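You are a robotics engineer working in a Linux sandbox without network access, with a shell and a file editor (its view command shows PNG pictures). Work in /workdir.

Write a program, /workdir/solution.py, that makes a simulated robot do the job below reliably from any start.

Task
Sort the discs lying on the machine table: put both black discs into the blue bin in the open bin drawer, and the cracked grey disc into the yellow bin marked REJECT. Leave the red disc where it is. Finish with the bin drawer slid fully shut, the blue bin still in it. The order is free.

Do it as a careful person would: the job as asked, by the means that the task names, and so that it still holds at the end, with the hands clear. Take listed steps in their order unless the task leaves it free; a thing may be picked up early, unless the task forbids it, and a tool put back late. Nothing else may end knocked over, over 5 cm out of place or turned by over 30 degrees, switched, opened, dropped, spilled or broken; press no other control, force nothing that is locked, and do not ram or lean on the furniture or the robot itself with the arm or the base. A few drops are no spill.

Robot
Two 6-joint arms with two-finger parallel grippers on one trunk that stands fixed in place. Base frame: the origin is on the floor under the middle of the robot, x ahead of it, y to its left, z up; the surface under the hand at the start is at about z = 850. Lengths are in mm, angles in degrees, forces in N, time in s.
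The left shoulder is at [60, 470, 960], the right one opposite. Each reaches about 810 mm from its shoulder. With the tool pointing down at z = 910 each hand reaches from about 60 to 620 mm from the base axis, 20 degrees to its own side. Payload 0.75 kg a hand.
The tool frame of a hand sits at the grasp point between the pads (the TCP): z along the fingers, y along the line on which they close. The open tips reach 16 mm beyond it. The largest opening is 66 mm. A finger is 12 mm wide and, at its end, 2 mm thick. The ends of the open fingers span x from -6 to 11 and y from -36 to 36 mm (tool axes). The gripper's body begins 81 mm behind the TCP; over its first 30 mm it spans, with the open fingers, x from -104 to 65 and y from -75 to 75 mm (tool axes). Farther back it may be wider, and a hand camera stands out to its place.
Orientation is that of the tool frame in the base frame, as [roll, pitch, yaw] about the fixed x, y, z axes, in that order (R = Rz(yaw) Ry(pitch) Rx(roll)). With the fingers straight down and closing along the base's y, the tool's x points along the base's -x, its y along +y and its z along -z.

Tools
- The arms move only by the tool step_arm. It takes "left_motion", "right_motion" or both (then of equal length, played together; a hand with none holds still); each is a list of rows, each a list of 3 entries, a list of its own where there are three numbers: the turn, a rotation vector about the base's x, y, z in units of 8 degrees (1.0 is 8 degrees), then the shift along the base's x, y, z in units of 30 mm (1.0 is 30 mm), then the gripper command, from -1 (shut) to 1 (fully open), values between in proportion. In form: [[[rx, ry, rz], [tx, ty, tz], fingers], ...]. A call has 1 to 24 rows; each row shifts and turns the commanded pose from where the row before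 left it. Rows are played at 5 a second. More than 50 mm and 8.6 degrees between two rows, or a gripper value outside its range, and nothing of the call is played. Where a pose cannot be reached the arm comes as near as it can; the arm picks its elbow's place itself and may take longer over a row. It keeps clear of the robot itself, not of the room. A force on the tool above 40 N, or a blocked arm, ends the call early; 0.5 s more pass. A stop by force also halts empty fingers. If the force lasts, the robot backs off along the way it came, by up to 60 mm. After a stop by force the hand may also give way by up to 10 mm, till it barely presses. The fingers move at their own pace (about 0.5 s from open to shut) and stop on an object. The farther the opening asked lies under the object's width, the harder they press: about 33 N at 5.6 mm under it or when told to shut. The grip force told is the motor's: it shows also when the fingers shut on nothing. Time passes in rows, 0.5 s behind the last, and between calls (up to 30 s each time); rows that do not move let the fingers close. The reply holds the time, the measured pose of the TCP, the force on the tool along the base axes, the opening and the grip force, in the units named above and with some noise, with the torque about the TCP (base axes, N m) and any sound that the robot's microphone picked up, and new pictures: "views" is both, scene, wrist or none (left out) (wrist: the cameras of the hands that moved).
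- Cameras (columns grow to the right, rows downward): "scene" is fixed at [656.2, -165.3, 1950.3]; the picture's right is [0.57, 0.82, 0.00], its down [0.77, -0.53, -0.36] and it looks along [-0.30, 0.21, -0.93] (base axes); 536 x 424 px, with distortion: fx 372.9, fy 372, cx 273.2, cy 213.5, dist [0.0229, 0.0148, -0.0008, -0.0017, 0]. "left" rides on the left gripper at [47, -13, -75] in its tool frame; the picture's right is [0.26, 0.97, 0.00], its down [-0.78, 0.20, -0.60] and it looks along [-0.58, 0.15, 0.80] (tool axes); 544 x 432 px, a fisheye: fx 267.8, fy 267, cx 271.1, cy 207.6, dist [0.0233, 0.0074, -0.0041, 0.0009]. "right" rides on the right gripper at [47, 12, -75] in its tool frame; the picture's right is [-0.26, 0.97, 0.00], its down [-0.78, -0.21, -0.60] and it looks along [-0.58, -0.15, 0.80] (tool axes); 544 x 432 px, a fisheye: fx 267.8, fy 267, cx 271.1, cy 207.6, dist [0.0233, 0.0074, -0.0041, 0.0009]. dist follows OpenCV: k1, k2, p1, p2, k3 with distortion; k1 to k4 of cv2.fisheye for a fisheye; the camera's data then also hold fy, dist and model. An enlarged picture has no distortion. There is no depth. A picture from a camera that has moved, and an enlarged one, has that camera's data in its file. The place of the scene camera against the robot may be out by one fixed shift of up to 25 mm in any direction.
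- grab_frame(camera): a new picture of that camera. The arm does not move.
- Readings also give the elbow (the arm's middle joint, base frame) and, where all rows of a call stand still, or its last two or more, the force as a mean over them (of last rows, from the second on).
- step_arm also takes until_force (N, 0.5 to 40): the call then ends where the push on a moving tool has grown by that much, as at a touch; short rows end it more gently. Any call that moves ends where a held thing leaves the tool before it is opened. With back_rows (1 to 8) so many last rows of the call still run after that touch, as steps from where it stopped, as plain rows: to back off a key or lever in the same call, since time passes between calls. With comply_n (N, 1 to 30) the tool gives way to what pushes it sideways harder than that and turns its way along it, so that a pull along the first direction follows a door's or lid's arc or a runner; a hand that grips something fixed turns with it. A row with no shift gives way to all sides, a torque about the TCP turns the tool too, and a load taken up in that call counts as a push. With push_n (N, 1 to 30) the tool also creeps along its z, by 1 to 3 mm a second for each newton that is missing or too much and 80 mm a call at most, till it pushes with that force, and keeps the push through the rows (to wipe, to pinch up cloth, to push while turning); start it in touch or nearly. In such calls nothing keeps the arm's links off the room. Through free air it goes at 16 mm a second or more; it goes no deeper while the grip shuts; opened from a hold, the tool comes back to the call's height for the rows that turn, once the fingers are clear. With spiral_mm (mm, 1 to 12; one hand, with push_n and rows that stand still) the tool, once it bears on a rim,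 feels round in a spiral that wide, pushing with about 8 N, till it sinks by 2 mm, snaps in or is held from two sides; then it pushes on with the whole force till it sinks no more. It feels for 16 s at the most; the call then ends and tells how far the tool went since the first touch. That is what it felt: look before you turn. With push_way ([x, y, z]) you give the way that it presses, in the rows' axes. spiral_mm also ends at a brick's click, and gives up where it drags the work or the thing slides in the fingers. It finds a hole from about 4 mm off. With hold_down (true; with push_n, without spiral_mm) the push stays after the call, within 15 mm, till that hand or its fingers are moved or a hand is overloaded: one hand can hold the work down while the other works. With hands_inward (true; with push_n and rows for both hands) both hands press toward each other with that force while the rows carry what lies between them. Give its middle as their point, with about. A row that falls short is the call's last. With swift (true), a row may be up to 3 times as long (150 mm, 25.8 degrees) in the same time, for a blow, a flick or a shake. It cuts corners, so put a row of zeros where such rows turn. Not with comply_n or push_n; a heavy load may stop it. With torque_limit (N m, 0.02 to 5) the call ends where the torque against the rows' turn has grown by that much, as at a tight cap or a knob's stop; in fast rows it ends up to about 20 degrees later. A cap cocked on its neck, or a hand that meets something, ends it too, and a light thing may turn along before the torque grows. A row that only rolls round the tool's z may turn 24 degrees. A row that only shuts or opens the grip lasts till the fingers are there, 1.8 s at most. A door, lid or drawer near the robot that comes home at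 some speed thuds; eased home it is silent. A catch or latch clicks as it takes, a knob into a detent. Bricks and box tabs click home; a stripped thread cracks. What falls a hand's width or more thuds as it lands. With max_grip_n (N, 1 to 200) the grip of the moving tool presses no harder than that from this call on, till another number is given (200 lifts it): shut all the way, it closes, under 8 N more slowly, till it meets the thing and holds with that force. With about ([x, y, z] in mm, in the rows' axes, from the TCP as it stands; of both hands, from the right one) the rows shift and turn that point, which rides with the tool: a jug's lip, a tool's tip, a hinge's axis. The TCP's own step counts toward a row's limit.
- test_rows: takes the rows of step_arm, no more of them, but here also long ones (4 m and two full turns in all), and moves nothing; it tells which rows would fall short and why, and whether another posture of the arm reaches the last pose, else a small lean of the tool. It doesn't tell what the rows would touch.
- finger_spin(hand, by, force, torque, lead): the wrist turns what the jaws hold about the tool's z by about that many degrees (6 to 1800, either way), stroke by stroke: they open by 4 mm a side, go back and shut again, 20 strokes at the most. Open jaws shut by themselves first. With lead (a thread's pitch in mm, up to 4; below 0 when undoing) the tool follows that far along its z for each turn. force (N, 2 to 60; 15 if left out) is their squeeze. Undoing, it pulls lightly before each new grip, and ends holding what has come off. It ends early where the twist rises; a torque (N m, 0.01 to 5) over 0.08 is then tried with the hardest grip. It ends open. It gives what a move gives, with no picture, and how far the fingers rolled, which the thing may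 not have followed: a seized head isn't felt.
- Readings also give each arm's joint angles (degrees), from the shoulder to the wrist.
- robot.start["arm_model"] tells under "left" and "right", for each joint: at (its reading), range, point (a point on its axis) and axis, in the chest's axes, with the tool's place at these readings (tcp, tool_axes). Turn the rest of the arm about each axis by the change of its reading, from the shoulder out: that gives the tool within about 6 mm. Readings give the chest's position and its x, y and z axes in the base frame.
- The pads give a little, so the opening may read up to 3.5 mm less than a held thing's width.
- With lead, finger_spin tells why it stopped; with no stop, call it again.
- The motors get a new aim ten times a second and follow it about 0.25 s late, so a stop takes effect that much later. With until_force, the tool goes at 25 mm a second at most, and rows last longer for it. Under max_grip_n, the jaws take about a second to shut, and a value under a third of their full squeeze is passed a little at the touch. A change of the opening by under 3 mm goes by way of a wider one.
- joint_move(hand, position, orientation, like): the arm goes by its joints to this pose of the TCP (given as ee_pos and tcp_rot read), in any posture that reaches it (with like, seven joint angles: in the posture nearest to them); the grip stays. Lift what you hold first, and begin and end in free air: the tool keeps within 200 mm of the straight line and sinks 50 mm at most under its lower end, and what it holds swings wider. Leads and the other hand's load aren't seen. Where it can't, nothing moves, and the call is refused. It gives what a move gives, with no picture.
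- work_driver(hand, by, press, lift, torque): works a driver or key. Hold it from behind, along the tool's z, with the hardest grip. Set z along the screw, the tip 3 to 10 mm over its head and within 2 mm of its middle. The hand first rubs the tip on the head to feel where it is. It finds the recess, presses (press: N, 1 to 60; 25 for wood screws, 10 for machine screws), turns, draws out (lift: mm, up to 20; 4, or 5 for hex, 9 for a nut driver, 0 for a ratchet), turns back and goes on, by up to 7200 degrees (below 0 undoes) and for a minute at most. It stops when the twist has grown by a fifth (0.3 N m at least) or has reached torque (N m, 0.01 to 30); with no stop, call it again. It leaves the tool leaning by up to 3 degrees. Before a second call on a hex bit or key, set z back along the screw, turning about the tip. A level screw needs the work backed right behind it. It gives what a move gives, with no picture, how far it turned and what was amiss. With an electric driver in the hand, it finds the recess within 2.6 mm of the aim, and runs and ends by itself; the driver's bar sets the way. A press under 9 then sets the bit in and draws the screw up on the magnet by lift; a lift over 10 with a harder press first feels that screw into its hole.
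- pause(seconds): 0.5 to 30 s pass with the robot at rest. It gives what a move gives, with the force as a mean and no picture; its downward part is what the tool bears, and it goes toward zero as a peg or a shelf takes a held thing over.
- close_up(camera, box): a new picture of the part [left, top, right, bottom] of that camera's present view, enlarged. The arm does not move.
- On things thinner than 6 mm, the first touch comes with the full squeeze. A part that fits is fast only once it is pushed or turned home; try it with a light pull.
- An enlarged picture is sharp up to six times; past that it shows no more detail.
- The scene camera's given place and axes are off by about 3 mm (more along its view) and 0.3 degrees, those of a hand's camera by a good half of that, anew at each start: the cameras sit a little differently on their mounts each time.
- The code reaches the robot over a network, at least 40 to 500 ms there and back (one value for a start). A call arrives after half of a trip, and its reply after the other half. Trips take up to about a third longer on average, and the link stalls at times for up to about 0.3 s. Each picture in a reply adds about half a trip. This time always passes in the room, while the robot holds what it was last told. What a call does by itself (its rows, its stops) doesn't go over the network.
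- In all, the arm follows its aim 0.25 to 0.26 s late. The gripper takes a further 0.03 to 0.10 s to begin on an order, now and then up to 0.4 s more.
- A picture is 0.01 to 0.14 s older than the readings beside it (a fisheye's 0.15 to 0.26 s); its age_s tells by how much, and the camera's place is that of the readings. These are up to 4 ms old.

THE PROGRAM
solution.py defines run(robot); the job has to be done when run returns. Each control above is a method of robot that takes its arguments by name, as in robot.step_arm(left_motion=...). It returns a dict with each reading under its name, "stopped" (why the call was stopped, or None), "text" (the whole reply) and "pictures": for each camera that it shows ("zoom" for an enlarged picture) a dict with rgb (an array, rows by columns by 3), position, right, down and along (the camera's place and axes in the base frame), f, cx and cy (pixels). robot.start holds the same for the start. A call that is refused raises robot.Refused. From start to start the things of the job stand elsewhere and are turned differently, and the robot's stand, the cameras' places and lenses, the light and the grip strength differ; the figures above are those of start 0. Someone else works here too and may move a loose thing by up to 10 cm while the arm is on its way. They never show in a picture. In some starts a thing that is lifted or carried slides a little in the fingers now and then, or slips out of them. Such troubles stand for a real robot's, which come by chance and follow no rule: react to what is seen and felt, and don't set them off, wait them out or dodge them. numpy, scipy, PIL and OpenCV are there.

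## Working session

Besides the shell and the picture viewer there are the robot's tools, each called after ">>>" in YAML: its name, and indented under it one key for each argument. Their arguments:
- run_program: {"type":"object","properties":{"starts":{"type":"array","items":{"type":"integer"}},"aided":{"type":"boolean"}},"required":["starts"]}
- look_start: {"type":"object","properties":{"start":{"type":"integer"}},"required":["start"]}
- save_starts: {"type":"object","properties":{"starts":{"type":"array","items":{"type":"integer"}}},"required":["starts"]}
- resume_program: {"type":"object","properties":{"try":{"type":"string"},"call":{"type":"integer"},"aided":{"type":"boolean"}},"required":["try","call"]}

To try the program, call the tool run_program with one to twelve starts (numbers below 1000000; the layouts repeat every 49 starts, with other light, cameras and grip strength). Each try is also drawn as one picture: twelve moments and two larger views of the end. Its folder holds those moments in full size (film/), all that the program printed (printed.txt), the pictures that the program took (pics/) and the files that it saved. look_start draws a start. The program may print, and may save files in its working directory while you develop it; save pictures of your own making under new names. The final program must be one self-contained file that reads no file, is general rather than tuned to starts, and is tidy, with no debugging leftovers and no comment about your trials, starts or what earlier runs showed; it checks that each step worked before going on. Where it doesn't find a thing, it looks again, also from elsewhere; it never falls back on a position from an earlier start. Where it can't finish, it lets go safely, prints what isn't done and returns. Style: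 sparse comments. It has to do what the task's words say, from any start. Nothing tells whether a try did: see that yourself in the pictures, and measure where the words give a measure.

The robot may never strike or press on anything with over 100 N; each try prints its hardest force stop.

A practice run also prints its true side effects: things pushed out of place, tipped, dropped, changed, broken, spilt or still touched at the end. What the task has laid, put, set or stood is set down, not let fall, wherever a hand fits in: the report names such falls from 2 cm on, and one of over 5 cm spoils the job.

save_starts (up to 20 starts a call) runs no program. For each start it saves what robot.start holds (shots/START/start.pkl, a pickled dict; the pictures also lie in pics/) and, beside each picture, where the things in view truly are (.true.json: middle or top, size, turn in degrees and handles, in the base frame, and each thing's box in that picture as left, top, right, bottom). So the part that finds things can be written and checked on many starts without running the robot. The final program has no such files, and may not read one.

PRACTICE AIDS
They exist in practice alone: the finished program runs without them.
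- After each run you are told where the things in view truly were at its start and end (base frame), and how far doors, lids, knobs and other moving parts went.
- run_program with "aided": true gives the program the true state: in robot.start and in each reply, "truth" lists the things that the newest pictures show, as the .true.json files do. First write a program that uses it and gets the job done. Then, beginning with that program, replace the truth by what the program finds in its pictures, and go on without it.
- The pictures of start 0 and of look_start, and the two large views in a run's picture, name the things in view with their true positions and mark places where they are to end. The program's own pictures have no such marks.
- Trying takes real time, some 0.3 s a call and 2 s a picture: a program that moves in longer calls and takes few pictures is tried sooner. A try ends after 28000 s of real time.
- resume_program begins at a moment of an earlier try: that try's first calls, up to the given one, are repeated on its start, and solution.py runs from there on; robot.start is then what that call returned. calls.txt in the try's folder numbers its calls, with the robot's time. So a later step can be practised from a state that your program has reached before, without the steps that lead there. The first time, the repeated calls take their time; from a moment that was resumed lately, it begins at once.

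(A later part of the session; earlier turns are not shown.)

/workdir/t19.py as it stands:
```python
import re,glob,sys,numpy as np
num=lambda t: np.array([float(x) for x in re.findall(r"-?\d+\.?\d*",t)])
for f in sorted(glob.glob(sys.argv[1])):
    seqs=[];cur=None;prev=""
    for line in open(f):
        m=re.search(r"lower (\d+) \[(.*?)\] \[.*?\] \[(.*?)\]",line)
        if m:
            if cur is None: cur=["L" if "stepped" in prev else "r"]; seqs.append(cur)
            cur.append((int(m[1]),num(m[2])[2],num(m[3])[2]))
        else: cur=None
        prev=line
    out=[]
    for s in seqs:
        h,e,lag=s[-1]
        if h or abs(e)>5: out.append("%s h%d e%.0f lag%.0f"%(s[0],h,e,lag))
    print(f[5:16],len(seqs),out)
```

>>> run_program:
  starts: [99,100,101,102,103,111,117,119,123,126,132,125]

```text
start 99: the program ran to its end; ended at 429 s after 236 calls; force stops 1, the hardest at 40 N; side effects: none; picture: runs/020_start99/film.png
truly, at the start (base frame, mm): black disc middle [348.0, 237.0, 852.0], turned -102.0 degrees; blue bin middle [713.0, 387.0, 902.0], turned -90.0 degrees; black disc middle [481.0, 392.0, 852.0], turned 125.0 degrees; grey disc middle [458.0, 156.0, 852.0], turned 169.0 degrees; parts bin middle [485.0, -38.0, 889.0], turned -173.0 degrees; bin drawer middle [699.0, 250.0, 884.0], slid to 170.0 (shut 0.0, open 170.0); red disc middle [412.0, 595.0, 852.0], turned -90.0 degrees
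truly, at the end (base frame, mm): black disc middle [877.0, 400.0, 867.0], turned -176.0 degrees; blue bin middle [879.0, 388.0, 902.0], turned -89.0 degrees; black disc middle [889.0, 390.0, 872.0], turned 35.0 degrees; grey disc middle [486.0, -43.0, 855.0], turned -169.0 degrees; parts bin middle [480.0, -33.0, 889.0], turned -172.0 degrees; bin drawer middle [869.0, 250.0, 884.0], slid to -0.0 (shut 0.0, open 170.0); red disc middle [412.0, 595.0, 852.0], turned -90.0 degrees
truly, parts that move: bin drawer slides from 0 (shut) to 170 (open) mm: 170 at the start, 0 to 170 on the way, -0 at the end; top machine drawer slides from 0 (shut) to 360 (open) mm: 0 at the start, 0 to 0 on the way, 0 at the end; upper locking lever turns from 0 (shut) to 42 (open) degrees: -0 at the start, -0 to -0 on the way, -0 at the end; lower locking lever turns from 0 (shut) to 36 (open) degrees: 0 at the start, 0 to 0 on the way, 0 at the end; second cupboard door turns from 0 (shut) to 110 (open) degrees: 0 at the start, 0 to 0 on the way, 0 at the end
[226] STOP stopped in row 1 (left hand): the force on the tool passed its limit at 40 N (the readings are from after the stop); the commanded pose is now the mea
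[236] Done: the discs are sorted and the drawer is shut.

start 100: the program ran to its end; ended at 532 s after 309 calls; force stops 2, the hardest at 40 N; side effects: none; picture: runs/020_start100/film.png
truly, at the start (base frame, mm): black disc middle [440.0, -7.0, 852.0], turned -177.0 degrees; blue bin middle [663.0, 287.0, 902.0], turned -90.0 degrees; black disc middle [468.0, 282.0, 852.0], turned -167.0 degrees; grey disc middle [302.0, -3.0, 852.0], turned -78.0 degrees; parts bin middle [366.0, -202.0, 889.0], turned -65.0 degrees; bin drawer middle [649.0, 150.0, 884.0], slid to 170.0 (shut 0.0, open 170.0); red disc middle [362.0, 434.0, 852.0], turned -90.0 degrees
truly, at the end (base frame, mm): black disc middle [848.0, 291.0, 872.0], turned 129.0 degrees; blue bin middle [834.0, 287.0, 902.0], turned -90.0 degrees; black disc middle [846.0, 288.0, 867.0], turned 114.0 degrees; grey disc middle [365.0, -211.0, 855.0], turned 8.0 degrees; parts bin middle [363.0, -209.0, 889.0], turned -63.0 degrees; bin drawer middle [819.0, 150.0, 884.0], slid to -0.0 (shut 0.0, open 170.0); red disc middle [362.0, 434.0, 852.0], turned -90.0 degrees
truly, parts that move: bin drawer slides from 0 (shut) to 170 (open) mm: 170 at the start, 0 to 170 on the way, -0 at the end; top machine drawer slides from 0 (shut) to 360 (open) mm: 0 at the start, 0 to 0 on the way, 0 at the end; suction pen button slides from 0 (shut) to 3 (open) mm: -0 at the start, -0 to -0 on the way, -0 at the end; second cupboard door turns from 0 (shut) to 110 (open) degrees: 0 at the start, 0 to 0 on the way, 0 at the end; upper locking lever turns from 0 (shut) to 42 (open) degrees: -0 at the start, -0 to -0 on the way, -0 at the end; lower locking lever turns from 0 (shut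) to 36 (open) degrees: 0 at the start, 0 to 0 on the way, 0 at the end
[70] STOP stopped in row 8 (right hand): the force on the tool passed its limit at 40 N (the readings are from after the stop); the commanded pose is now the me
[72] STOP stopped in row 7 (right hand): the force on the tool passed its limit at 40 N (the readings are from after the stop); the commanded pose is now the me
[72] Looking again: the hand did not get down into the yellow bin
[309] Done: the discs are sorted and the drawer is shut.

start 101: the program ran to its end; ended at 466 s after 279 calls; force stops 1, the hardest at 40 N; side effects: black disc was let fall 2 cm into its place; picture: runs/020_start101/film.png
truly, at the start (base frame, mm): black disc middle [331.0, 83.0, 852.0], turned 40.0 degrees; blue bin middle [663.0, 337.0, 902.0], turned -90.0 degrees; black disc middle [450.0, 260.0, 852.0], turned 70.0 degrees; grey disc middle [337.0, -57.0, 852.0], turned -82.0 degrees; parts bin middle [486.0, -314.0, 889.0], turned -14.0 degrees; bin drawer middle [649.0, 200.0, 884.0], slid to 170.0 (shut 0.0, open 170.0); red disc middle [397.0, 400.0, 852.0], turned -90.0 degrees
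truly, at the end (base frame, mm): black disc middle [838.0, 341.0, 872.0], turned -83.0 degrees; blue bin middle [828.0, 338.0, 902.0], turned -90.0 degrees; black disc middle [838.0, 341.0, 867.0], turned -6.0 degrees; grey disc middle [484.0, -318.0, 855.0], turned -125.0 degrees; parts bin middle [486.0, -314.0, 889.0], turned -14.0 degrees; bin drawer middle [819.0, 200.0, 884.0], slid to -0.0 (shut 0.0, open 170.0); red disc middle [397.0, 400.0, 852.0], turned -90.0 degrees
truly, parts that move: bin drawer slides from 0 (shut) to 170 (open) mm: 170 at the start, 0 to 170 on the way, -0 at the end; suction pen button slides from 0 (shut) to 3 (open) mm: -0 at the start, -0 to -0 on the way, -0 at the end; top machine drawer slides from 0 (shut) to 360 (open) mm: 0 at the start, 0 to 0 on the way, 0 at the end; upper locking lever turns from 0 (shut) to 42 (open) degrees: -0 at the start, -0 to -0 on the way, -0 at the end; lower locking lever turns from 0 (shut) to 36 (open) degrees: 0 at the start, 0 to 0 on the way, 0 at the end
[178] STOP stopped in row 5 (left hand): the held thing left the tool; the commanded pose is now the measured one
[179] Looking again: the disc slipped out of the fingers
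[228] STOP stopped in row 1 (left hand): the held thing left the tool; the commanded pose is now the measured one
[229] The black disc slipped out of the fingers at the blue bin.
[269] STOP stopped in row 1 (left hand): the force on the tool passed its limit at 40 N (the readings are from after the stop); the commanded pose is now the mea
[279] Done: the discs are sorted and the drawer is shut.

start 102: the program ran to its end; ended at 398 s after 246 calls; force stops 0; side effects: none; picture: runs/020_start102/film.png
truly, at the start (base frame, mm): black disc middle [343.0, 84.0, 852.0], turned 114.0 degrees; blue bin middle [663.0, 337.0, 902.0], turned -90.0 degrees; black disc middle [360.0, 237.0, 852.0], turned -162.0 degrees; grey disc middle [440.0, 16.0, 852.0], turned 7.0 degrees; parts bin middle [368.0, -166.0, 889.0], turned 123.0 degrees; bin drawer middle [649.0, 200.0, 884.0], slid to 170.0 (shut 0.0, open 170.0); red disc middle [362.0, 450.0, 852.0], turned -90.0 degrees
truly, at the end (base frame, mm): black disc middle [837.0, 340.0, 867.0], turned 54.0 degrees; blue bin middle [833.0, 337.0, 902.0], turned -90.0 degrees; black disc middle [833.0, 338.0, 872.0], turned 123.0 degrees; grey disc middle [372.0, -173.0, 855.0], turned 101.0 degrees; parts bin middle [367.0, -165.0, 889.0], turned 122.0 degrees; bin drawer middle [819.0, 200.0, 884.0], slid to -0.0 (shut 0.0, open 170.0); red disc middle [362.0, 450.0, 852.0], turned -90.0 degrees
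truly, parts that move: bin drawer slides from 0 (shut) to 170 (open) mm: 170 at the start, 0 to 170 on the way, -0 at the end; top machine drawer slides from 0 (shut) to 360 (open) mm: 0 at the start, 0 to 0 on the way, 0 at the end; suction pen button slides from 0 (shut) to 3 (open) mm: -0 at the start, -0 to -0 on the way, -0 at the end; upper locking lever turns from 0 (shut) to 42 (open) degrees: -0 at the start, -0 to -0 on the way, -0 at the end; lower locking lever turns from 0 (shut) to 36 (open) degrees: 0 at the start, 0 to 0 on the way, 0 at the end; second cupboard door turns from 0 (shut) to 110 (open) degrees: 0 at the start, 0 to 0 on the way, 0 at the end
[246] Done: the discs are sorted and the drawer is shut.

start 103: the program ran to its end; ended at 377 s after 237 calls; force stops 1, the hardest at 40 N; side effects: none; picture: runs/020_start103/film.png
truly, at the start (base frame, mm): black disc middle [289.0, 12.0, 852.0], turned 24.0 degrees; blue bin middle [663.0, 287.0, 902.0], turned -90.0 degrees; black disc middle [354.0, 262.0, 852.0], turned -161.0 degrees; grey disc middle [311.0, -107.0, 852.0], turned -99.0 degrees; parts bin middle [363.0, -355.0, 889.0], turned -116.0 degrees; bin drawer middle [649.0, 150.0, 884.0], slid to 170.0 (shut 0.0, open 170.0); red disc middle [249.0, 350.0, 852.0], turned -90.0 degrees
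truly, at the end (base frame, mm): black disc middle [844.0, 291.0, 867.0], turned -39.0 degrees; blue bin middle [834.0, 287.0, 902.0], turned -90.0 degrees; black disc middle [844.0, 288.0, 872.0], turned 128.0 degrees; grey disc middle [355.0, -353.0, 855.0], turned -67.0 degrees; parts bin middle [363.0, -355.0, 889.0], turned -117.0 degrees; bin drawer middle [819.0, 150.0, 884.0], slid to -0.0 (shut 0.0, open 170.0); red disc middle [249.0, 350.0, 852.0], turned -90.0 degrees
truly, parts that move: bin drawer slides from 0 (shut) to 170 (open) mm: 170 at the start, 0 to 170 on the way, -0 at the end; suction pen button slides from 0 (shut) to 3 (open) mm: -0 at the start, -0 to -0 on the way, -0 at the end; top machine drawer slides from 0 (shut) to 360 (open) mm: 0 at the start, 0 to 0 on the way, 0 at the end; upper locking lever turns from 0 (shut) to 42 (open) degrees: -0 at the start, -0 to -0 on the way, -0 at the end; lower locking lever turns from 0 (shut) to 36 (open) degrees: 0 at the start, 0 to 0 on the way, 0 at the end; second cupboard door turns from 0 (shut) to 110 (open) degrees: 0 at the start, 0 to 0 on the way, 0 at the end
[227] STOP stopped in row 1 (left hand): the force on the tool passed its limit at 40 N (the readings are from after the stop); the commanded pose is now the mea
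[237] Done: the discs are sorted and the drawer is shut.

start 111: the program ran to its end; ended at 461 s after 239 calls; force stops 0; side effects: none; picture: runs/020_start111/film.png
truly, at the start (base frame, mm): black disc middle [314.0, -12.0, 852.0], turned -116.0 degrees; blue bin middle [663.0, 337.0, 902.0], turned -90.0 degrees; black disc middle [470.0, 157.0, 852.0], turned 39.0 degrees; grey disc middle [359.0, -121.0, 852.0], turned 133.0 degrees; parts bin middle [483.0, -70.0, 889.0], turned -95.0 degrees; bin drawer middle [649.0, 200.0, 884.0], slid to 170.0 (shut 0.0, open 170.0); red disc middle [312.0, 400.0, 852.0], turned -90.0 degrees
truly, at the end (base frame, mm): black disc middle [836.0, 340.0, 867.0], turned -176.0 degrees; blue bin middle [831.0, 337.0, 902.0], turned -90.0 degrees; black disc middle [832.0, 334.0, 872.0], turned 126.0 degrees; grey disc middle [483.0, -75.0, 855.0], turned -171.0 degrees; parts bin middle [485.0, -71.0, 889.0], turned -94.0 degrees; bin drawer middle [819.0, 200.0, 884.0], slid to -0.0 (shut 0.0, open 170.0); red disc middle [312.0, 400.0, 852.0], turned -90.0 degrees
truly, parts that move: bin drawer slides from 0 (shut) to 170 (open) mm: 170 at the start, 0 to 170 on the way, -0 at the end; top machine drawer slides from 0 (shut) to 360 (open) mm: 0 at the start, 0 to 0 on the way, 0 at the end; suction pen button slides from 0 (shut) to 3 (open) mm: -0 at the start, -0 to -0 on the way, -0 at the end; upper locking lever turns from 0 (shut) to 42 (open) degrees: -0 at the start, -0 to -0 on the way, -0 at the end; lower locking lever turns from 0 (shut) to 36 (open) degrees: 0 at the start, 0 to 0 on the way, 0 at the end; second cupboard door turns from 0 (shut) to 110 (open)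 degrees: 0 at the start, 0 to 0 on the way, 0 at the end
[239] Done: the discs are sorted and the drawer is shut.

start 117: the program ran to its end; ended at 371 s after 240 calls; force stops 1, the hardest at 40 N; side effects: none; picture: runs/020_start117/film.png
truly, at the start (base frame, mm): black disc middle [471.0, 114.0, 852.0], turned 169.0 degrees; blue bin middle [664.0, 337.0, 902.0], turned -90.0 degrees; black disc middle [413.0, 199.0, 852.0], turned -37.0 degrees; grey disc middle [387.0, 20.0, 852.0], turned 80.0 degrees; parts bin middle [411.0, -260.0, 889.0], turned -162.0 degrees; bin drawer middle [649.0, 200.0, 884.0], slid to 170.0 (shut 0.0, open 170.0); red disc middle [423.0, 400.0, 852.0], turned -90.0 degrees
truly, at the end (base frame, mm): black disc middle [828.0, 346.0, 872.0], turned 63.0 degrees; blue bin middle [828.0, 337.0, 902.0], turned -90.0 degrees; black disc middle [833.0, 338.0, 867.0], turned -112.0 degrees; grey disc middle [406.0, -256.0, 855.0], turned 68.0 degrees; parts bin middle [412.0, -259.0, 889.0], turned -162.0 degrees; bin drawer middle [819.0, 200.0, 884.0], slid to -0.0 (shut 0.0, open 170.0)
truly, parts that move: bin drawer slides from 0 (shut) to 170 (open) mm: 170 at the start, 0 to 170 on the way, -0 at the end; suction pen button slides from 0 (shut) to 3 (open) mm: -0 at the start, -0 to -0 on the way, -0 at the end; top machine drawer slides from 0 (shut) to 360 (open) mm: 0 at the start, 0 to 0 on the way, 0 at the end; upper locking lever turns from 0 (shut) to 42 (open) degrees: -0 at the start, -0 to -0 on the way, -0 at the end; lower locking lever turns from 0 (shut) to 36 (open) degrees: 0 at the start, 0 to 0 on the way, 0 at the end
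[230] STOP stopped in row 1 (left hand): the force on the tool passed its limit at 40 N (the readings are from after the stop); the commanded pose is now the mea
[240] Done: the discs are sorted and the drawer is shut.

start 119: the program ran to its end; ended at 446 s after 262 calls; force stops 1, the hardest at 40 N; side effects: stock black was dropped, not set down; black disc was let fall 8 cm into its place; picture: runs/020_start119/film.png
truly, at the start (base frame, mm): black disc middle [491.0, -46.0, 852.0], turned -29.0 degrees; blue bin middle [663.0, 337.0, 902.0], turned -90.0 degrees; black disc middle [443.0, 196.0, 852.0], turned 79.0 degrees; grey disc middle [408.0, -109.0, 852.0], turned 40.0 degrees; parts bin middle [451.0, -229.0, 889.0], turned -2.0 degrees; bin drawer middle [649.0, 200.0, 884.0], slid to 170.0 (shut 0.0, open 170.0); red disc middle [415.0, 400.0, 852.0], turned -90.0 degrees
truly, at the end (base frame, mm): black disc middle [849.0, 360.0, 871.0], turned -82.0 degrees; blue bin middle [829.0, 337.0, 902.0], turned -90.0 degrees; black disc middle [833.0, 335.0, 867.0], turned -17.0 degrees; grey disc middle [509.0, -300.0, 855.0], turned 10.0 degrees; parts bin middle [511.0, -296.0, 889.0], turned -1.0 degrees; bin drawer middle [819.0, 200.0, 884.0], slid to -0.0 (shut 0.0, open 170.0)
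truly, parts that move: bin drawer slides from 0 (shut) to 170 (open) mm: 170 at the start, 0 to 170 on the way, -0 at the end; suction pen button slides from 0 (shut) to 3 (open) mm: -0 at the start, -0 to -0 on the way, -0 at the end; top machine drawer slides from 0 (shut) to 360 (open) mm: 0 at the start, 0 to 0 on the way, 0 at the end; upper locking lever turns from 0 (shut) to 42 (open) degrees: -0 at the start, -0 to -0 on the way, -0 at the end; lower locking lever turns from 0 (shut) to 36 (open) degrees: 0 at the start, 0 to 0 on the way, 0 at the end
[41] Looking again: the yellow bin has been moved
[209] STOP stopped in row 9 (left hand): the held thing left the tool; the commanded pose is now the measured one
[210] The black disc slipped out of the fingers at the blue bin.
[252] STOP stopped in row 1 (left hand): the force on the tool passed its limit at 40 N (the readings are from after the stop); the commanded pose is now the mea
[262] Done: the discs are sorted and the drawer is shut.

start 123: the program ran to its end; ended at 1049 s after 605 calls; force stops 0; side effects: none; picture: runs/020_start123/film.png
truly, at the start (base frame, mm): black disc middle [493.0, -53.0, 852.0], turned 38.0 degrees; blue bin middle [663.0, 287.0, 902.0], turned -90.0 degrees; black disc middle [435.0, 81.0, 852.0], turned 27.0 degrees; grey disc middle [397.0, -60.0, 852.0], turned 73.0 degrees; parts bin middle [484.0, -312.0, 889.0], turned -121.0 degrees; bin drawer middle [649.0, 150.0, 884.0], slid to 170.0 (shut 0.0, open 170.0); red disc middle [466.0, 350.0, 852.0], turned -90.0 degrees
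truly, at the end (base frame, mm): black disc middle [829.0, 288.0, 872.0], turned -6.0 degrees; blue bin middle [832.0, 287.0, 902.0], turned -89.0 degrees; black disc middle [838.0, 291.0, 867.0], turned -48.0 degrees; grey disc middle [421.0, -322.0, 855.0], turned 100.0 degrees; parts bin middle [421.0, -321.0, 889.0], turned -122.0 degrees; bin drawer middle [819.0, 150.0, 884.0], slid to -0.0 (shut 0.0, open 170.0)
truly, parts that move: bin drawer slides from 0 (shut) to 170 (open) mm: 170 at the start, 0 to 170 on the way, -0 at the end; top machine drawer slides from 0 (shut) to 360 (open) mm: 0 at the start, 0 to 0 on the way, 0 at the end; suction pen button slides from 0 (shut) to 3 (open) mm: -0 at the start, -0 to -0 on the way, -0 at the end; upper locking lever turns from 0 (shut) to 42 (open) degrees: -0 at the start, -0 to -0 on the way, -0 at the end; lower locking lever turns from 0 (shut) to 36 (open) degrees: 0 at the start, 0 to 0 on the way, 0 at the end; second cupboard door turns from 0 (shut) to 110 (open) degrees: 0 at the start, 0 to 0 on the way, 0 at the end
[220] Looking again: the fingers did not come down beside the disc
[297] Looking again: the fingers did not come down beside the disc
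[375] Looking again: the fingers did not come down beside the disc
[441] Looking again: the fingers did not come down beside the disc
[605] Done: the discs are sorted and the drawer is shut.

start 126: the program ran to its end; ended at 383 s after 237 calls; force stops 1, the hardest at 40 N; side effects: none; picture: runs/020_start126/film.png
truly, at the start (base frame, mm): black disc middle [313.0, 36.0, 852.0], turned -91.0 degrees; blue bin middle [663.0, 337.0, 902.0], turned -90.0 degrees; black disc middle [346.0, -27.0, 852.0], turned 161.0 degrees; grey disc middle [318.0, -347.0, 852.0], turned 123.0 degrees; parts bin middle [458.0, -402.0, 889.0], turned 128.0 degrees; bin drawer middle [649.0, 200.0, 884.0], slid to 170.0 (shut 0.0, open 170.0); red disc middle [362.0, 231.0, 852.0], turned -90.0 degrees
truly, at the end (base frame, mm): black disc middle [836.0, 340.0, 867.0], turned -152.0 degrees; blue bin middle [833.0, 336.0, 902.0], turned -90.0 degrees; black disc middle [834.0, 334.0, 872.0], turned 100.0 degrees; grey disc middle [456.0, -399.0, 855.0], turned 74.0 degrees; parts bin middle [458.0, -402.0, 889.0], turned 128.0 degrees; bin drawer middle [819.0, 200.0, 884.0], slid to -0.0 (shut 0.0, open 170.0)
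truly, parts that move: bin drawer slides from 0 (shut) to 170 (open) mm: 170 at the start, 0 to 170 on the way, -0 at the end; top machine drawer slides from 0 (shut) to 360 (open) mm: 0 at the start, 0 to 0 on the way, 0 at the end; suction pen button slides from 0 (shut) to 3 (open) mm: -0 at the start, -0 to -0 on the way, -0 at the end; upper locking lever turns from 0 (shut) to 42 (open) degrees: -0 at the start, -0 to -0 on the way, -0 at the end; lower locking lever turns from 0 (shut) to 36 (open) degrees: 0 at the start, 0 to 0 on the way, 0 at the end
[58] STOP stopped in row 1 (right hand): the force on the tool passed its limit at 40 N (the readings are from after the stop); the commanded pose is now the me
[237] Done: the discs are sorted and the drawer is shut.

start 132: the program ran to its end; ended at 398 s after 232 calls; force stops 1, the hardest at 40 N; side effects: none; picture: runs/020_start132/film.png
truly, at the start (base frame, mm): black disc middle [368.0, 152.0, 852.0], turned -62.0 degrees; blue bin middle [663.0, 337.0, 902.0], turned -90.0 degrees; black disc middle [467.0, 195.0, 852.0], turned -170.0 degrees; grey disc middle [436.0, -63.0, 852.0], turned -21.0 degrees; parts bin middle [465.0, -309.0, 889.0], turned 25.0 degrees; bin drawer middle [649.0, 200.0, 884.0], slid to 170.0 (shut 0.0, open 170.0); red disc middle [362.0, 339.0, 852.0], turned -90.0 degrees
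truly, at the end (base frame, mm): black disc middle [836.0, 340.0, 867.0], turned -122.0 degrees; blue bin middle [834.0, 337.0, 902.0], turned -90.0 degrees; black disc middle [838.0, 338.0, 872.0], turned 100.0 degrees; grey disc middle [460.0, -316.0, 855.0], turned -27.0 degrees; parts bin middle [463.0, -311.0, 889.0], turned 25.0 degrees; bin drawer middle [819.0, 200.0, 884.0], slid to -0.0 (shut 0.0, open 170.0)
truly, parts that move: bin drawer slides from 0 (shut) to 170 (open) mm: 170 at the start, 0 to 170 on the way, -0 at the end; top machine drawer slides from 0 (shut) to 360 (open) mm: 0 at the start, 0 to 0 on the way, 0 at the end; suction pen button slides from 0 (shut) to 3 (open) mm: -0 at the start, -0 to -0 on the way, -0 at the end; upper locking lever turns from 0 (shut) to 42 (open) degrees: -0 at the start, -0 to -0 on the way, -0 at the end; lower locking lever turns from 0 (shut) to 36 (open) degrees: 0 at the start, 0 to 0 on the way, 0 at the end
[168] STOP stopped in row 1 (left hand): the force on the tool passed its limit at 40 N (the readings are from after the stop); the commanded pose is now the mea
[184] SHORT row 5 (row 5: the arm is stretched; short by 9.0 mm and 0.0 degrees)
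[232] Done: the discs are sorted and the drawer is shut.

start 125: the program ran to its end; ended at 404 s after 239 calls; force stops 0; side effects: none; picture: runs/020_start125/film.png
truly, at the start (base frame, mm): black disc middle [352.0, 143.0, 852.0], turned 66.0 degrees; blue bin middle [663.0, 337.0, 902.0], turned -90.0 degrees; black disc middle [473.0, 171.0, 852.0], turned 172.0 degrees; grey disc middle [439.0, -36.0, 852.0], turned -31.0 degrees; parts bin middle [571.0, -200.0, 889.0], turned -90.0 degrees; bin drawer middle [649.0, 200.0, 884.0], slid to 170.0 (shut 0.0, open 170.0); red disc middle [452.0, 400.0, 852.0], turned -90.0 degrees
truly, at the end (base frame, mm): black disc middle [837.0, 341.0, 867.0], turned 5.0 degrees; blue bin middle [829.0, 337.0, 902.0], turned -90.0 degrees; black disc middle [829.0, 340.0, 872.0], turned -99.0 degrees; grey disc middle [571.0, -206.0, 855.0], turned 29.0 degrees; parts bin middle [571.0, -200.0, 889.0], turned -90.0 degrees; bin drawer middle [819.0, 200.0, 884.0], slid to -0.0 (shut 0.0, open 170.0)
truly, parts that move: bin drawer slides from 0 (shut) to 170 (open) mm: 170 at the start, 0 to 170 on the way, -0 at the end; suction pen button slides from 0 (shut) to 3 (open) mm: -0 at the start, -0 to -0 on the way, -0 at the end; top machine drawer slides from 0 (shut) to 360 (open) mm: 0 at the start, 0 to 0 on the way, 0 at the end; upper locking lever turns from 0 (shut) to 42 (open) degrees: -0 at the start, -0 to -0 on the way, -0 at the end; lower locking lever turns from 0 (shut) to 36 (open) degrees: 0 at the start, 0 to 0 on the way, 0 at the end; second cupboard door turns from 0 (shut) to 110 (open) degrees: 0 at the start, 0 to 0 on the way, 0 at the end
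[239] Done: the discs are sorted and the drawer is shut.
```

```bash
cd /workdir; python3 t19.py "runs/020*/dev.txt"; echo; grep -vE "moved|carry" runs/020_start119/dev.txt | cut -c1-260 | sed -n '40,110p'
```

```text
020_start10 9 ['L h52 e-20 lag-20', 'r h34 e-38 lag0']
020_start10 6 []
020_start10 6 []
020_start10 6 []
020_start11 6 []
020_start11 6 []
020_start11 6 []
020_start12 11 ['r h20 e-18 lag-30']
020_start12 6 ['r h0 e5 lag25']
020_start12 6 []
020_start13 6 ['L h9 e5 lag2']
020_start99 6 []

[110] take right grey [ 403. -108.] direct
[115] bin yellow Bin([ 508.9 -297.3  851.5] 90.1 m0.99) was Bin([ 505.7 -293.1  850. ] 88.9 m0.96)
[115] set down 4.514838251585479 [-3. -0.  4.] [ 0.  0. -1.] [-1. -0.  0.]
[116]   lower 75 [-2.6  2.  -3.9] [-0.1 -0.4  0.4] [ 0.2  3.6 -6.8]
[117]   lower 52 [0.7 0.7 1.2] [ 0.2  0.2 -0.3] [ 0.8  2.9 -5.6]
[118]   lower 34 [-0.3  0.8 -0.9] [ 0.2 -0.1 -0.1] [ 0.6  2.1 -6.5]
[119]   lower 20 [ 0.4 -0.6  0.7] [ 0.1  0.2 -0.2] [ 0.9  2.7 -5.8]
[120]   lower 9 [-0.  -0.2 -0.5] [ 0.1  0.1 -0.1] [ 0.8  2.8 -6.3]
[121]   lower 0 [-0.3 -0.1  0.2] [ 0.   0.3 -0.1] [ 0.5  2.9 -6.1]
[121]   step over [ 488.11 -182.14  874.  ] [[488.10532984952465, -182.1421802151847, 976.5], [508.9431111695563, -300.3191105766497, 976.5]] [ 508.94 -300.32  891.5 ]
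[128]   spot [grey([ 405. -111.  859.] 0.62 s0.86)]
[132]   spot [grey([ 406. -110.  858.] 0.78 s0.76)]
[144]   spot [grey([ 407. -110.  858.] 0.87 s0.70)]
[144] touch miss [-1.2  1.1  1.4] tilt [-0.3 -0.7  0. ] foot [ 406.7 -110.2  853.1] lag [ 0.8  3.7 -9.9]
[145] closed 39.0
[146]   route 5 [ 408.86 -110.72  851.7 ] [ 488.11 -182.14  874.  ]
[154]   stepped True [  0.3   -0.98 -37.1 ] 41.101382471654006 [-0.73  0.19  0.51] [ 0.73  4.1  -7.2 ]
[155]   lower 20 [-0.5 -0.8  1. ] [ 0.  -0.2  0.2] [ 0.3  4.9 -6.2]
[156]   lower 9 [ 1.1 -0.5  0.4] [ 0.3  0.4 -0. ] [ 1.2  5.3 -5.8]
[157]   lower 0 [-0.7  0.2 -0.4] [ 0.1 -0.1 -0.1] [ 0.6  5.  -6.2]
[162]   covered 1271
[169]   survey [496. 199. 886.] {'blue': Bin([653.5 335.2 862. ] -0.4 m0.99), 'yellow': Bin([ 505.8 -293.   850. ] 89.0 m0.96)} [red([412. 398. 855.] 0.95 s0.74), black([486. -45. 855.] 0.90 s0.25)]
[169]   choices [(27, 'left', 'black', array([486., -45.]), array([ 0.43, -0.25, -0.87]), 64.0, True), (69, 'right', 'black', array([486., -45.]), array([ 0.23,  0.06, -0.97]), 64.0, False)]
[169] take left black [486. -45.] direct
[173] bin blue Bin([655.2 339.5 865. ] -0.9 m1.00) was Bin([653.5 335.2 862. ] -0.4 m0.99)
[173] set down 10.419900457698189 [ 3.  -0.  14.2] [ 0.2  -0.04 -0.98] [ 0.02  1.   -0.04]
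[174]   lower 75 [ 0.8 -3.2 16. ] [1.5 0.4 0.5] [ 1.1 -3.4 16.2]
[175]   lower 52 [-0.2 -2.5  7.4] [0.9 0.3 0.3] [ 1.8 -2.8 23.9]
[176]   lower 34 [-1.2  1.  -4.4] [-0.2 -0.   0.1] [ 1.8 -1.7 19.4]
[177]   lower 20 [-0.9 -1.  -1. ] [-0.4 -0.2  0.2] [ 3.1 -0.9 18.7]
[178]   lower 9 [ -0.7   1.9 -13.7] [-1.  -0.3 -0. ] [ 4.3 -0.9  4.9]
[179]   lower 0 [-0.3  1.2 -4.4] [-0.   0.  -0.2] [ 4.  -0.8  0.4]
[179]   step over [482.89 340.59 874.  ] [[482.88821028365624, 340.5938720630229, 966.0], [640.2243064970036, 343.37621048164266, 966.0]] [652.89 340.59 905.  ]
[186]   spot [black([498. -44. 850.] 0.61 s0.27)]
[190]   spot [black([496. -43. 852.] 0.71 s0.30)]
[198]   spot [black([497. -43. 853.] 0.70 s0.34)]
[198] touch miss [-2.3  0.8 -1.7] tilt [-0.  -0.2 -0.4] foot [496.5 -42.7 847.9] lag [ 3.8 -2.  -2.6]
[199] closed 39.5
[200]   route 18 [502.33 -43.01 854.3 ] [482.89 340.59 874.  ]
[209] STOP stopped in row 9 (left hand): the held thing left the tool; the commanded pose is now the measured one
[210] The black disc slipped out of the fingers at the blue bin.
[213]   covered 2005
[221]   survey [496. 199. 886.] {'blue': Bin([653.5 335.1 862. ] -0.4 m0.99), 'yellow': Bin([ 505.7 -293.   850. ] 88.8 m0.96)} [red([412. 398. 855.] 0.94 s0.74)]
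[227]   survey [496. 199. 886.] {'blue': Bin([653.5 335.1 862. ] -0.4 m0.99), 'yellow': Bin([ 505.7 -293.1  850. ] 89.0 m0.96)} [red([412. 398. 855.] 0.94 s0.74)]
[231]   push [-190.5   -0.4   -2.2] [  4.7   0.4 -21.6] True
[232]   push [-166.7    0.4   -1.4] [  4.9  -0.  -20.3] True
[233]   push [-144.4    0.4   -1.4] [  6.4  -0.4 -19. ] True
[234]   push [-121.2    0.7   -1.4] [  7.1  -1.1 -17.6] True
[235]   push [-96.3   0.4  -1. ] [  6.2  -1.4 -16.7] True
[236]   push [-72.   -0.   -0.9] [  5.9  -1.3 -15.8] True
[237]   push [-48.2  -0.3  -0.5] [  6.1  -1.  -15.3] True
[238]   push [-23.4  -0.1  -0.2] [  5.3  -0.9 -15.1] True
[239]   push [-15.8  -0.2  -0.2] [  5.1  -0.7 -14.9] True
[240]   push [-13.1  -0.6   0.2] [  4.4  -0.2 -15.1] True
[241]   push [-11.2  -0.5  -0.1] [  4.5   0.2 -15. ] True
[242]   push [-10.1  -0.4  -0.1] [  5.3   0.7 -14.9] True
[243]   push [-8.3 -0.3 -0.2] [  5.5   1.  -14.7] True
[244]   push [-6.3 -0.2 -0.2] [  5.6   1.2 -14.5] True
[245]   push [-3.1 -0.3 -0.1] [  4.3   1.5 -14.5] True
[246]   push [-2.2 -0.2  0.1] [  5.4   1.7 -14.7] True
[247]   push [ 0.1 -0.3  0.7] [  5.1   2.  -15.3] True
[248]   push [2.5 0.3 0.6] [  4.7   1.7 -15.9] True
[249]   push [5.5 0.8 0.7] [  3.7   1.  -16.5] True
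[250]   push [6.5 0.5 0.6] [  4.8   0.5 -17.1] True
[251]   push [6.8 0.5 0.4] [  6.5   0.1 -17.5] True
[252] STOP stopped in row 1 (left hand): the force on the tool passed its limit at 40 N (the readings are from after the stop); the commanded pose is now the mea
[252]   push [ 6.3 -2.7  0. ] [0. 0. 0.] False
[262]   survey [665. 198. 886.] {'blue': Bin([823.  334.4 862. ] -0.4 m0.98), 'yellow': Bin([ 505.7 -293.1  850. ] 88.9 m0.96)} [red([412. 398. 855.] 0.95 s0.74)]
[262] Done: the discs are sorted and the drawer is shut.
```

```bash
cd /workdir && grep -E "take|touch|closed|spot|Look|choices|survey" runs/020_start123/dev.txt | cut -c1-330; echo; grep -vE "moved" runs/020_start100/dev.txt | cut -c1-260 | sed -n '1,60p'
```

```text
[20]   survey [493. 135. 886.] {'blue': Bin([654.1 271.6 862. ] 0.4 m0.98), 'yellow': Bin([ 479.  -323.8  850. ] -31.0 m0.98)} [red([458. 333. 855.] 0.93 s1.02), black([429.  65. 855.] 0.92 s0.24), black([487. -68. 855.] 0.91 s0.25), grey([392. -75. 855.] 0.86 s0.57)]
[26]   survey [495. 150. 886.] {'blue': Bin([656.1 286.5 862. ] 0.4 m0.98), 'yellow': Bin([ 480.7 -309.3  850. ] -31.0 m0.98)} [red([460. 348. 855.] 0.93 s1.02), black([431.  80. 855.] 0.92 s0.24), black([489. -53. 855.] 0.91 s0.25), grey([394. -60. 855.] 0.85 s0.56)]
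[26]   choices [(11, 'left', 'black', array([431.,  80.]), array([ 0.,  0., -1.]), 64.0, True), (39, 'left', 'black', array([489., -53.]), array([ 0.56, -0.32, -0.77]), 64.0, True), (71, 'left', 'grey', array([394., -60.]), array([ 0.3 , -0.17, -0.94]), 64.0, False), (82, 'right', 'black', array([431.,  80.]), array([ 0.43,  0.2
[26] take right grey [394. -60.] direct
[56]   spot [grey([393. -55. 856.] 0.52 s0.79)]
[60]   spot [grey([393. -55. 855.] 0.81 s0.68)]
[70]   spot [grey([393. -55. 855.] 0.86 s0.56)]
[70] touch miss [ 0.2  0.1 -1. ] tilt [-0.3 -0.2  0.4] foot [393.1 -55.  850.3] lag [ 1.9  3.  -8.9]
[71] closed 38.5
[96]   survey [495. 150. 886.] {'blue': Bin([656.1 286.5 862. ] 0.6 m0.98), 'yellow': Bin([ 418.2 -319.1  850. ] -32.0 m0.97)} [red([460. 348. 855.] 0.93 s1.02), black([431.  80. 855.] 0.92 s0.25), black([489. -53. 855.] 0.91 s0.25)]
[96]   choices [(11, 'left', 'black', array([431.,  80.]), array([ 0.,  0., -1.]), 64.0, True), (39, 'left', 'black', array([489., -53.]), array([ 0.56, -0.32, -0.77]), 64.0, True), (82, 'right', 'black', array([431.,  80.]), array([ 0.43,  0.25, -0.87]), 64.0, False), (69, 'right', 'black', array([489., -53.]), array([ 0.23,  0
[96] take left black [431.  80.] direct
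[112]   spot [black([435.  81. 847.] 0.67 s0.28)]
[116]   spot [black([435.  81. 847.] 0.75 s0.25)]
[124]   spot [black([435.  81. 849.] 0.69 s0.26)]
[124] touch miss [-0.1  0.1 -4.5] tilt [ 0.1 -0.4 -0.2] foot [435.3  81.2 843.9] lag [ 1.9 -1.  -5.6]
[125] closed 38.9
[152]   survey [495. 150. 886.] {'blue': Bin([654.2 286.6 862. ] 0.9 m0.98), 'yellow': Bin([ 418.2 -319.1  850. ] -32.0 m0.97)} [red([460. 348. 855.] 0.93 s1.02), black([489. -53. 855.] 0.91 s0.25)]
[152]   choices [(38, 'left', 'black', array([489., -53.]), array([ 0.56, -0.32, -0.77]), 64.0, True), (69, 'right', 'black', array([489., -53.]), array([ 0.23,  0.06, -0.97]), 64.0, False)]
[152] take left black [489. -53.] direct
[169]   spot [black([499. -57. 844.] 0.56 s0.31)]
[173]   spot [black([505. -58. 841.] 0.52 s0.38)]
[185]   spot [black([502. -57. 843.] 0.50 s0.41)]
[185] touch miss [-13.5  -4.1  -2.8] tilt [ 0.5 -1.6  0.4] foot [502.3 -56.7 838.1] lag [  2.1   3.7 -14.9]
[190]   spot [black([504. -58. 842.] 0.51 s0.40)]
[202]   spot [black([497. -55. 848.] 0.53 s0.40)]
[202] touch miss [-13.9  -4.2   4.2] tilt [ 0.4 -1.8  0.3] foot [497.1 -54.6 842.9] lag [  2.4   3.7 -13.7]
[207]   spot [black([505. -58. 841.] 0.49 s0.36)]
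[219]   spot [black([497. -55. 847.] 0.54 s0.41)]
[219] touch miss [-15.4  -3.9   4.8] tilt [ 0.5 -2.   0.5] foot [496.9 -54.6 842.5] lag [  2.7   4.4 -15.4]
[220] Looking again: the fingers did not come down beside the disc
[230]   survey [495. 150. 886.] {'blue': Bin([654.3 286.6 862. ] 0.8 m0.98), 'yellow': Bin([ 418.2 -319.1  850. ] -32.0 m0.97)} [red([460. 348. 855.] 0.93 s1.02), black([489. -53. 855.] 0.91 s0.25)]
[230]   choices [(60, 'left', 'black', array([489., -53.]), array([ 0.56, -0.32, -0.77]), 64.0, True), (79, 'right', 'black', array([489., -53.]), array([ 0.23,  0.06, -0.97]), 64.0, False)]
[230] take left black [489. -53.] direct
[246]   spot [black([499. -57. 845.] 0.56 s0.31)]
[250]   spot [black([505. -58. 841.] 0.52 s0.37)]
[262]   spot [black([503. -57. 843.] 0.51 s0.41)]
[262] touch miss [-12.6  -4.1  -3.7] tilt [ 0.5 -1.9  0.3] foot [502.8 -56.9 838. ] lag [  3.2   3.1 -16.5]
[267]   spot [black([504. -58. 842.] 0.51 s0.39)]
[279]   spot [black([497. -55. 848.] 0.53 s0.42)]
[279] touch miss [-13.1  -2.8   3. ] tilt [ 0.3 -2.   0.3] foot [497.2 -54.6 842.7] lag [  3.1   3.1 -13.6]
[284]   spot [black([505. -58. 841.] 0.50 s0.37)]
[296]   spot [black([502. -57. 843.] 0.51 s0.41)]
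[296] touch miss [-13.   -4.4  -3.4] tilt [ 0.5 -1.6  0.5] foot [502.5 -56.7 837.8] lag [  2.8   2.4 -13.9]
[297] Looking again: the fingers did not come down beside the disc
[307]   survey [495. 150. 886.] {'blue': Bin([654.3 286.6 862. ] 0.9 m0.98), 'yellow': Bin([ 418.2 -319.1  850. ] -32.0 m0.97)} [red([460. 348. 855.] 0.93 s1.02), black([489. -53. 855.] 0.91 s0.25)]
[307]   choices [(82, 'left', 'black', array([489., -53.]), array([ 0.56, -0.32, -0.77]), 64.0, True), (89, 'right', 'black', array([489., -53.]), array([ 0.23,  0.06, -0.97]), 64.0, False)]
[307] take left black [489. -53.] direct
[324]   spot [black([500. -57. 845.] 0.57 s0.31)]
[328]   spot [black([504. -58. 842.] 0.51 s0.38)]
[340]   spot [black([497. -55. 848.] 0.53 s0.41)]
[340] touch miss [-13.2  -3.1   3.4] tilt [ 0.3 -1.7  0.3] foot [497.2 -54.6 842.9] lag [  3.2   2.3 -11.8]
[345]   spot [black([505. -58. 841.] 0.50 s0.37)]
[357]   spot [black([497. -55. 848.] 0.54 s0.41)]
[357] touch miss [-14.1  -3.2   3.9] tilt [ 0.4 -1.8  0.3] foot [496.8 -54.6 842.8] lag [  3.4   1.9 -11.7]
[362]   spot [black([504. -58. 841.] 0.49 s0.37)]
[374]   spot [black([502. -57. 843.] 0.50 s0.40)]
[374] touch miss [-13.3  -4.9  -2.3] tilt [ 0.5 -1.5  0.5] foot [502.4 -56.7 838.2] lag [  2.5   3.1 -12.7]
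[375] Looking again: the fingers did not come down beside the disc
[385]   survey [495. 150. 886.] {'blue': Bin([654.2 286.6 862. ] 0.8 m0.98), 'yellow': Bin([ 418.2 -319.1  850. ] -32.0 m0.97)} [red([460. 348. 855.] 0.93 s1.02), black([489. -53. 855.] 0.91 s0.25)]
[385]   choices [(98, 'left', 'black', array([489., -53.]), array([ 0.32, -0.56, -0.77]), 52.0, True), (99, 'right', 'black', array([489., -53.]), array([ 0.23,  0.06, -0.97]), 64.0, False)]
[385] take left black [489. -53.] direct
[402]   spot [black([497. -60. 843.] 0.59 s0.32)]
[406]   spot [black([495. -58. 846.] 0.61 s0.34)]
[414]   spot [black([495. -57. 847.] 0.54 s0.34)]
[414] touch miss [-6.8  0.7 -2.7] tilt [-0.1 -0.5  0. ] foot [495.  -56.7 841.9] lag [-0.6 -4.7  4.4]
[419]   spot [black([496. -58. 846.] 0.61 s0.34)]
[427]   spot [black([495. -57. 847.] 0.56 s0.34)]
[427] touch miss [-6.5 -0.  -3. ] tilt [-0.2 -0.2 -0. ] foot [494.9 -56.5 841.9] lag [ 1.  -4.   4.7]
[432]   spot [black([495. -58. 846.] 0.63 s0.33)]
[440]   spot [black([495. -56. 847.] 0.55 s0.34)]
[440] touch miss [-7.3  0.5 -2.1] tilt [-0.2 -0.3 -0.1] foot [494.9 -56.4 841.9] lag [-0.1 -3.4  5.6]
[441] Looking again: the fingers did not come down beside the disc
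[451]   survey [495. 150. 886.] {'blue': Bin([654.3 286.6 862. ] 0.9 m0.98), 'yellow': Bin([ 418.2 -319.1  850. ] -32.0 m0.97)} [red([460. 348. 855.] 0.93 s1.02), black([489. -53. 855.] 0.91 s0.25)]
[451]   choices [(114, 'left', 'black', array([489., -53.]), array([ 0.56, -0.32, -0.77]), 64.0, True), (109, 'right', 'black', array([489., -53.]), array([ 0.23,  0.06, -0.97]), 64.0, False)]
[451] take right black [489. -53.] relay
[457]   spot [black([493. -49. 850.] 0.63 s0.26)]
[461]   spot [black([492. -49. 853.] 0.72 s0.18)]
[469]   spot [black([492. -49. 853.] 0.76 s0.20)]
[469] touch miss [-0.6  0.3 -4. ] tilt [0.  0.4 0.3] foot [492.  -48.6 848.1] lag [ 4.1  2.8 -6.3]
[470] closed 38.8
[506]   survey [495. 150. 886.] {'blue': Bin([654.3 286.6 862. ] 0.9 m0.98), 'yellow': Bin([ 418.2 -319.1  850. ] -32.0 m0.97)} [black([289.  -5. 855.] 0.94 s0.25), red([460. 348. 855.] 0.94 s1.03)]
[506]   choices [(10, 'left', 'black', array([289.,  -5.]), array([ 0.,  0., -1.]), 64.0, True), (65, 'right', 'black', array([289.,  -5.]), array([ 0.,  0., -1.]), 64.0, False)]
[506] take left black [289.  -5.] direct
[523]   spot [black([291.  -3. 845.] 0.72 s0.30)]
[527]   spot [black([292.  -3. 846.] 0.78 s0.29)]
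[535]   spot [black([292.  -2. 847.] 0.78 s0.26)]
[535] touch miss [ 0.6 -0.7 -4.6] tilt [-0.1 -0.  -0.5] foot [291.6  -2.3 842.5] lag [ 3.2 -2.5  0. ]
[536] closed 38.8
[564]   survey [495. 150. 886.] {'blue': Bin([654.3 286.6 862. ] 0.9 m0.98), 'yellow': Bin([ 418.2 -319.1  850. ] -32.0 m0.97)} [red([460. 348. 855.] 0.94 s1.02)]
[570]   survey [495. 150. 886.] {'blue': Bin([654.3 286.6 862. ] 0.9 m0.98), 'yellow': Bin([ 418.2 -319.1  850. ] -32.0 m0.97)} [red([460. 348. 855.] 0.93 s1.02)]
[605]   survey [664. 150. 886.] {'blue': Bin([825.1 287.3 862. ] 0.9 m0.96), 'yellow': Bin([ 418.2 -319.1  850. ] -32.0 m0.97)} [red([460. 348. 855.] 0.94 s1.03)]

[20]   survey [481. 136. 886.] {'blue': Bin([643.1 272.9 862. ] -0.2 m0.98), 'yellow': Bin([ 360.3 -210.6  850. ] -154.4 m0.94)} [red([342. 418. 855.] 0.92 s0.80), black([422. -21. 855.] 0.91 s0.24), black([449. 267. 855.] 0.91 s0.25), grey([283. -18. 855.] 0.
[20] shift 5 [17.78 13.18 -3.95] [array([ 0.2,  0.1, -0.5,  0.4, -1.3]), array([-0.1, -0. , -2. ,  1.2, -2.5])]
[26]   survey [499. 149. 886.] {'blue': Bin([660.8 285.  862. ] -0.3 m0.98), 'yellow': Bin([ 379.3 -196.5  850. ] -154.4 m0.94)} [red([361. 430. 855.] 0.92 s0.81), black([467. 279. 855.] 0.91 s0.25), black([440.  -8. 855.] 0.91 s0.25), grey([302.  -4. 855.] 0.
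[26]   choices [(12, 'left', 'black', array([467., 279.]), array([ 0.,  0., -1.]), 64.0, True), (16, 'left', 'black', array([440.,  -8.]), array([ 0.21, -0.12, -0.97]), 64.0, True), (60, 'left', 'grey', array([302.,  -4.]), array([ 0.,  0., -1.]), 64.0, True),
[26] take right grey [302.  -4.] direct
[31] bin yellow Bin([ 376.1 -192.2  851.5] -155.0 m1.00) was Bin([ 379.3 -196.5  850. ] -154.4 m0.94)
[31] set down 5.63705436710437 [-3.  4.  4.] [ 0.  0. -1.] [ 0.42 -0.91  0.  ]
[32]   lower 75 [-0.8 -1.2 -1. ] [ 0.4  0.  -0.1] [ 1.8  2.9 -6.7]
[33]   lower 52 [-0.5 -0.2 -1.9] [ 0.5  0.1 -0.1] [ 2.   2.4 -8.6]
[34]   lower 34 [-1.3  0.7  0.6] [-0.1 -0.  -0.2] [ 3.1  1.5 -8. ]
[35]   lower 20 [ 0.3 -0.6 -0.9] [ 0.2 -0.2 -0.3] [ 2.5  1.6 -8.9]
[36]   lower 9 [ 0.5 -0.2  0.2] [-0.2 -0.   0.1] [ 2.1  2.  -8.7]
[37]   lower 0 [ 0.4 -0.8 -0.4] [ 0.2 -0.1  0. ] [ 1.3  2.1 -9.1]
[37]   step over [ 472.39 -117.46  874.  ] [[472.39488962004174, -117.45988867685537, 940.5], [380.4695564457644, -194.59440183924008, 940.5]] [ 380.47 -194.59  891.5 ]
[43]   spot [grey([300.   0. 858.] 0.56 s0.75)]
[47]   spot [grey([300.   0. 857.] 0.87 s0.66)]
[58]   spot [grey([300.   0. 857.] 0.89 s0.50)]
[58] touch miss [-0.5  1.   1.8] tilt [-0.  -0.4 -0.3] foot [300.    0.3 852. ] lag [  1.3   2.6 -10.5]
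[59] closed 38.6
[60]   route 13 [301.96  -0.59 850.  ] [ 472.39 -117.46  874.  ]
[63]   carry [301.14   0.95 873.9 ] [ 4.85  6.52 21.15]
[65]   carry [386.17 -14.03 896.81] [ 4.27  3.17 -1.65]
[67]   carry [446.44 -69.81 869.4 ] [3.86 2.03 2.95]
[69]   carry [ 470.09 -119.08  858.41] [ 5.75  3.27 18.55]
[70] STOP stopped in row 8 (right hand): the force on the tool passed its limit at 40 N (the readings are from after the stop); the commanded pose is now the me
[70]   stepped False [ -0.9  -14.66 -71.26] 75.26409304253798 [ 5.05 -0.92  0.03] [0. 0. 0.]
[71]   lower 52 [ -0.8  -8.7 -19.7] [ 3.6 -0.7 -0.1] [ -6.7  -3.8 -19.7]
[72] STOP stopped in row 7 (right hand): the force on the tool passed its limit at 40 N (the readings are from after the stop); the commanded pose is now the me
[72]   lower 34 [ -1.  -12.4 -37.5] [ 4.8 -0.8 -0.1] [0. 0. 0.]
[72] Looking again: the hand did not get down into the yellow bin
[73]   route None [ 391.32 -188.42  926.96] [294.   0. 874.]
[97]   survey [499. 149. 886.] {'blue': Bin([660.8 285.  862. ] -0.3 m0.98), 'yellow': Bin([ 364.3 -206.3  850. ] -153.9 m0.94)} [red([361. 430. 855.] 0.92 s0.81), black([467. 279. 855.] 0.92 s0.25), black([440.  -8. 855.] 0.91 s0.25), grey([295.  -6. 855.] 0.
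[97]   choices [(12, 'left', 'black', array([467., 279.]), array([ 0.,  0., -1.]), 64.0, True), (16, 'left', 'black', array([440.,  -8.]), array([ 0.21, -0.12, -0.97]), 64.0, True), (60, 'left', 'grey', array([295.,  -6.]), array([ 0.,  0., -1.]), 64.0, True),
[97] take right grey [295.  -6.] direct
[102] bin yellow Bin([ 360.1 -202.1  852.2] -153.9 m1.00) was Bin([ 364.3 -206.3  850. ] -153.9 m0.94)
[102] set down 5.646902527514598 [-3.  4.  4.] [ 0.  0. -1.] [ 0.44 -0.9   0.  ]
[103]   lower 75 [ 0.5 -3.  -4.5] [ 0.7 -0.2 -0.1] [-1.8  0.2 -8.7]
[104]   lower 52 [ 0.4  0.5 -0.7] [ 0.  -0.1 -0.2] [-1.5  0.7 -9.3]
[105]   lower 34 [-0.8 -0.6  0.7] [ 0.   0.  -0.2] [-1.7 -0.2 -8.6]
[106]   lower 20 [-0.8  0.3 -0.3] [-0.3  0.1  0.2] [-1.1 -0.8 -8.8]
[107]   lower 9 [-0.1  0.4 -0.6] [ 0.2 -0.   0.1] [-0.7 -0.7 -9.4]
[108]   lower 0 [-0.4 -0.1  0.6] [-0.1  0.  -0.2] [-0.6 -1.1 -8.7]
[108]   step over [ 456.47 -127.2   874.  ] [[456.4743463006099, -127.20288859307016, 941.25], [364.54901312633257, -204.33740175545486, 941.25]] [ 364.55 -204.34  892.25]
[114]   spot [grey([292.  -1. 857.] 0.58 s0.75)]
[118]   spot [grey([292.  -1. 857.] 0.87 s0.65)]
[130]   spot [grey([292.  -1. 857.] 0.89 s0.51)]
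[130] touch miss [-0.9  1.5  1.7] tilt [-0.3 -0.3  0.1] foot [292.5  -1.1 851.8] lag [  0.5  -1.  -11.2]
[131] closed 38.5
[132]   route 13 [295.61  -1.29 850.3 ] [ 456.47 -127.2   874.  ]
[135]   carry [296.15   0.09 873.8 ] [ 1.08  3.25 18.5 ]
[137]   carry [377.39 -21.29 893.32] [ 1.66  1.44 -0.81]
[139]   carry [434.18 -78.01 859.6 ] [ 1.4  -0.32 13.59]
[141]   carry [ 455.15 -126.8   870.5 ] [ 2.47 -0.72 17.09]
[142]   stepped True [  0.59  -0.24 -35.15] 39.150070124165154 [ 0.15 -0.08 -0.3 ] [-1.06 -0.65 -7.85]
[143]   lower 20 [-0.1  0.   0.4] [ 0.1 -0.   0.1] [-1.  -0.7 -7.4]
[144]   lower 9 [0.5 0.1 0.1] [ 0.  -0.   0.2] [-1.2 -0.2 -7.2]
[145]   lower 0 [ 0.  -0.  -0.2] [ 0.1  0.2 -0.3] [-1.1 -0.3 -7.4]
[150]   covered 1233
[158]   survey [499. 149. 886.] {'blue': Bin([660.8 284.9 862. ] -0.3 m0.98), 'yellow': Bin([ 375.7 -202.9  850. ] -153.1 m0.94)} [red([361. 430. 855.] 0.92 s0.81), black([467. 279. 855.] 0.92 s0.25), black([440.  -8. 855.] 0.91 s0.25)]
[158]   choices [(12, 'left', 'black', array([467., 279.]), array([ 0.,  0., -1.]), 64.0, True), (16, 'left', 'black', array([440.,  -8.]), array([ 0.21, -0.12, -0.97]), 64.0, True), (69, 'right', 'black', array([440.,  -8.]), array([ 0.21,  0.12, -0.97]), 64.
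```

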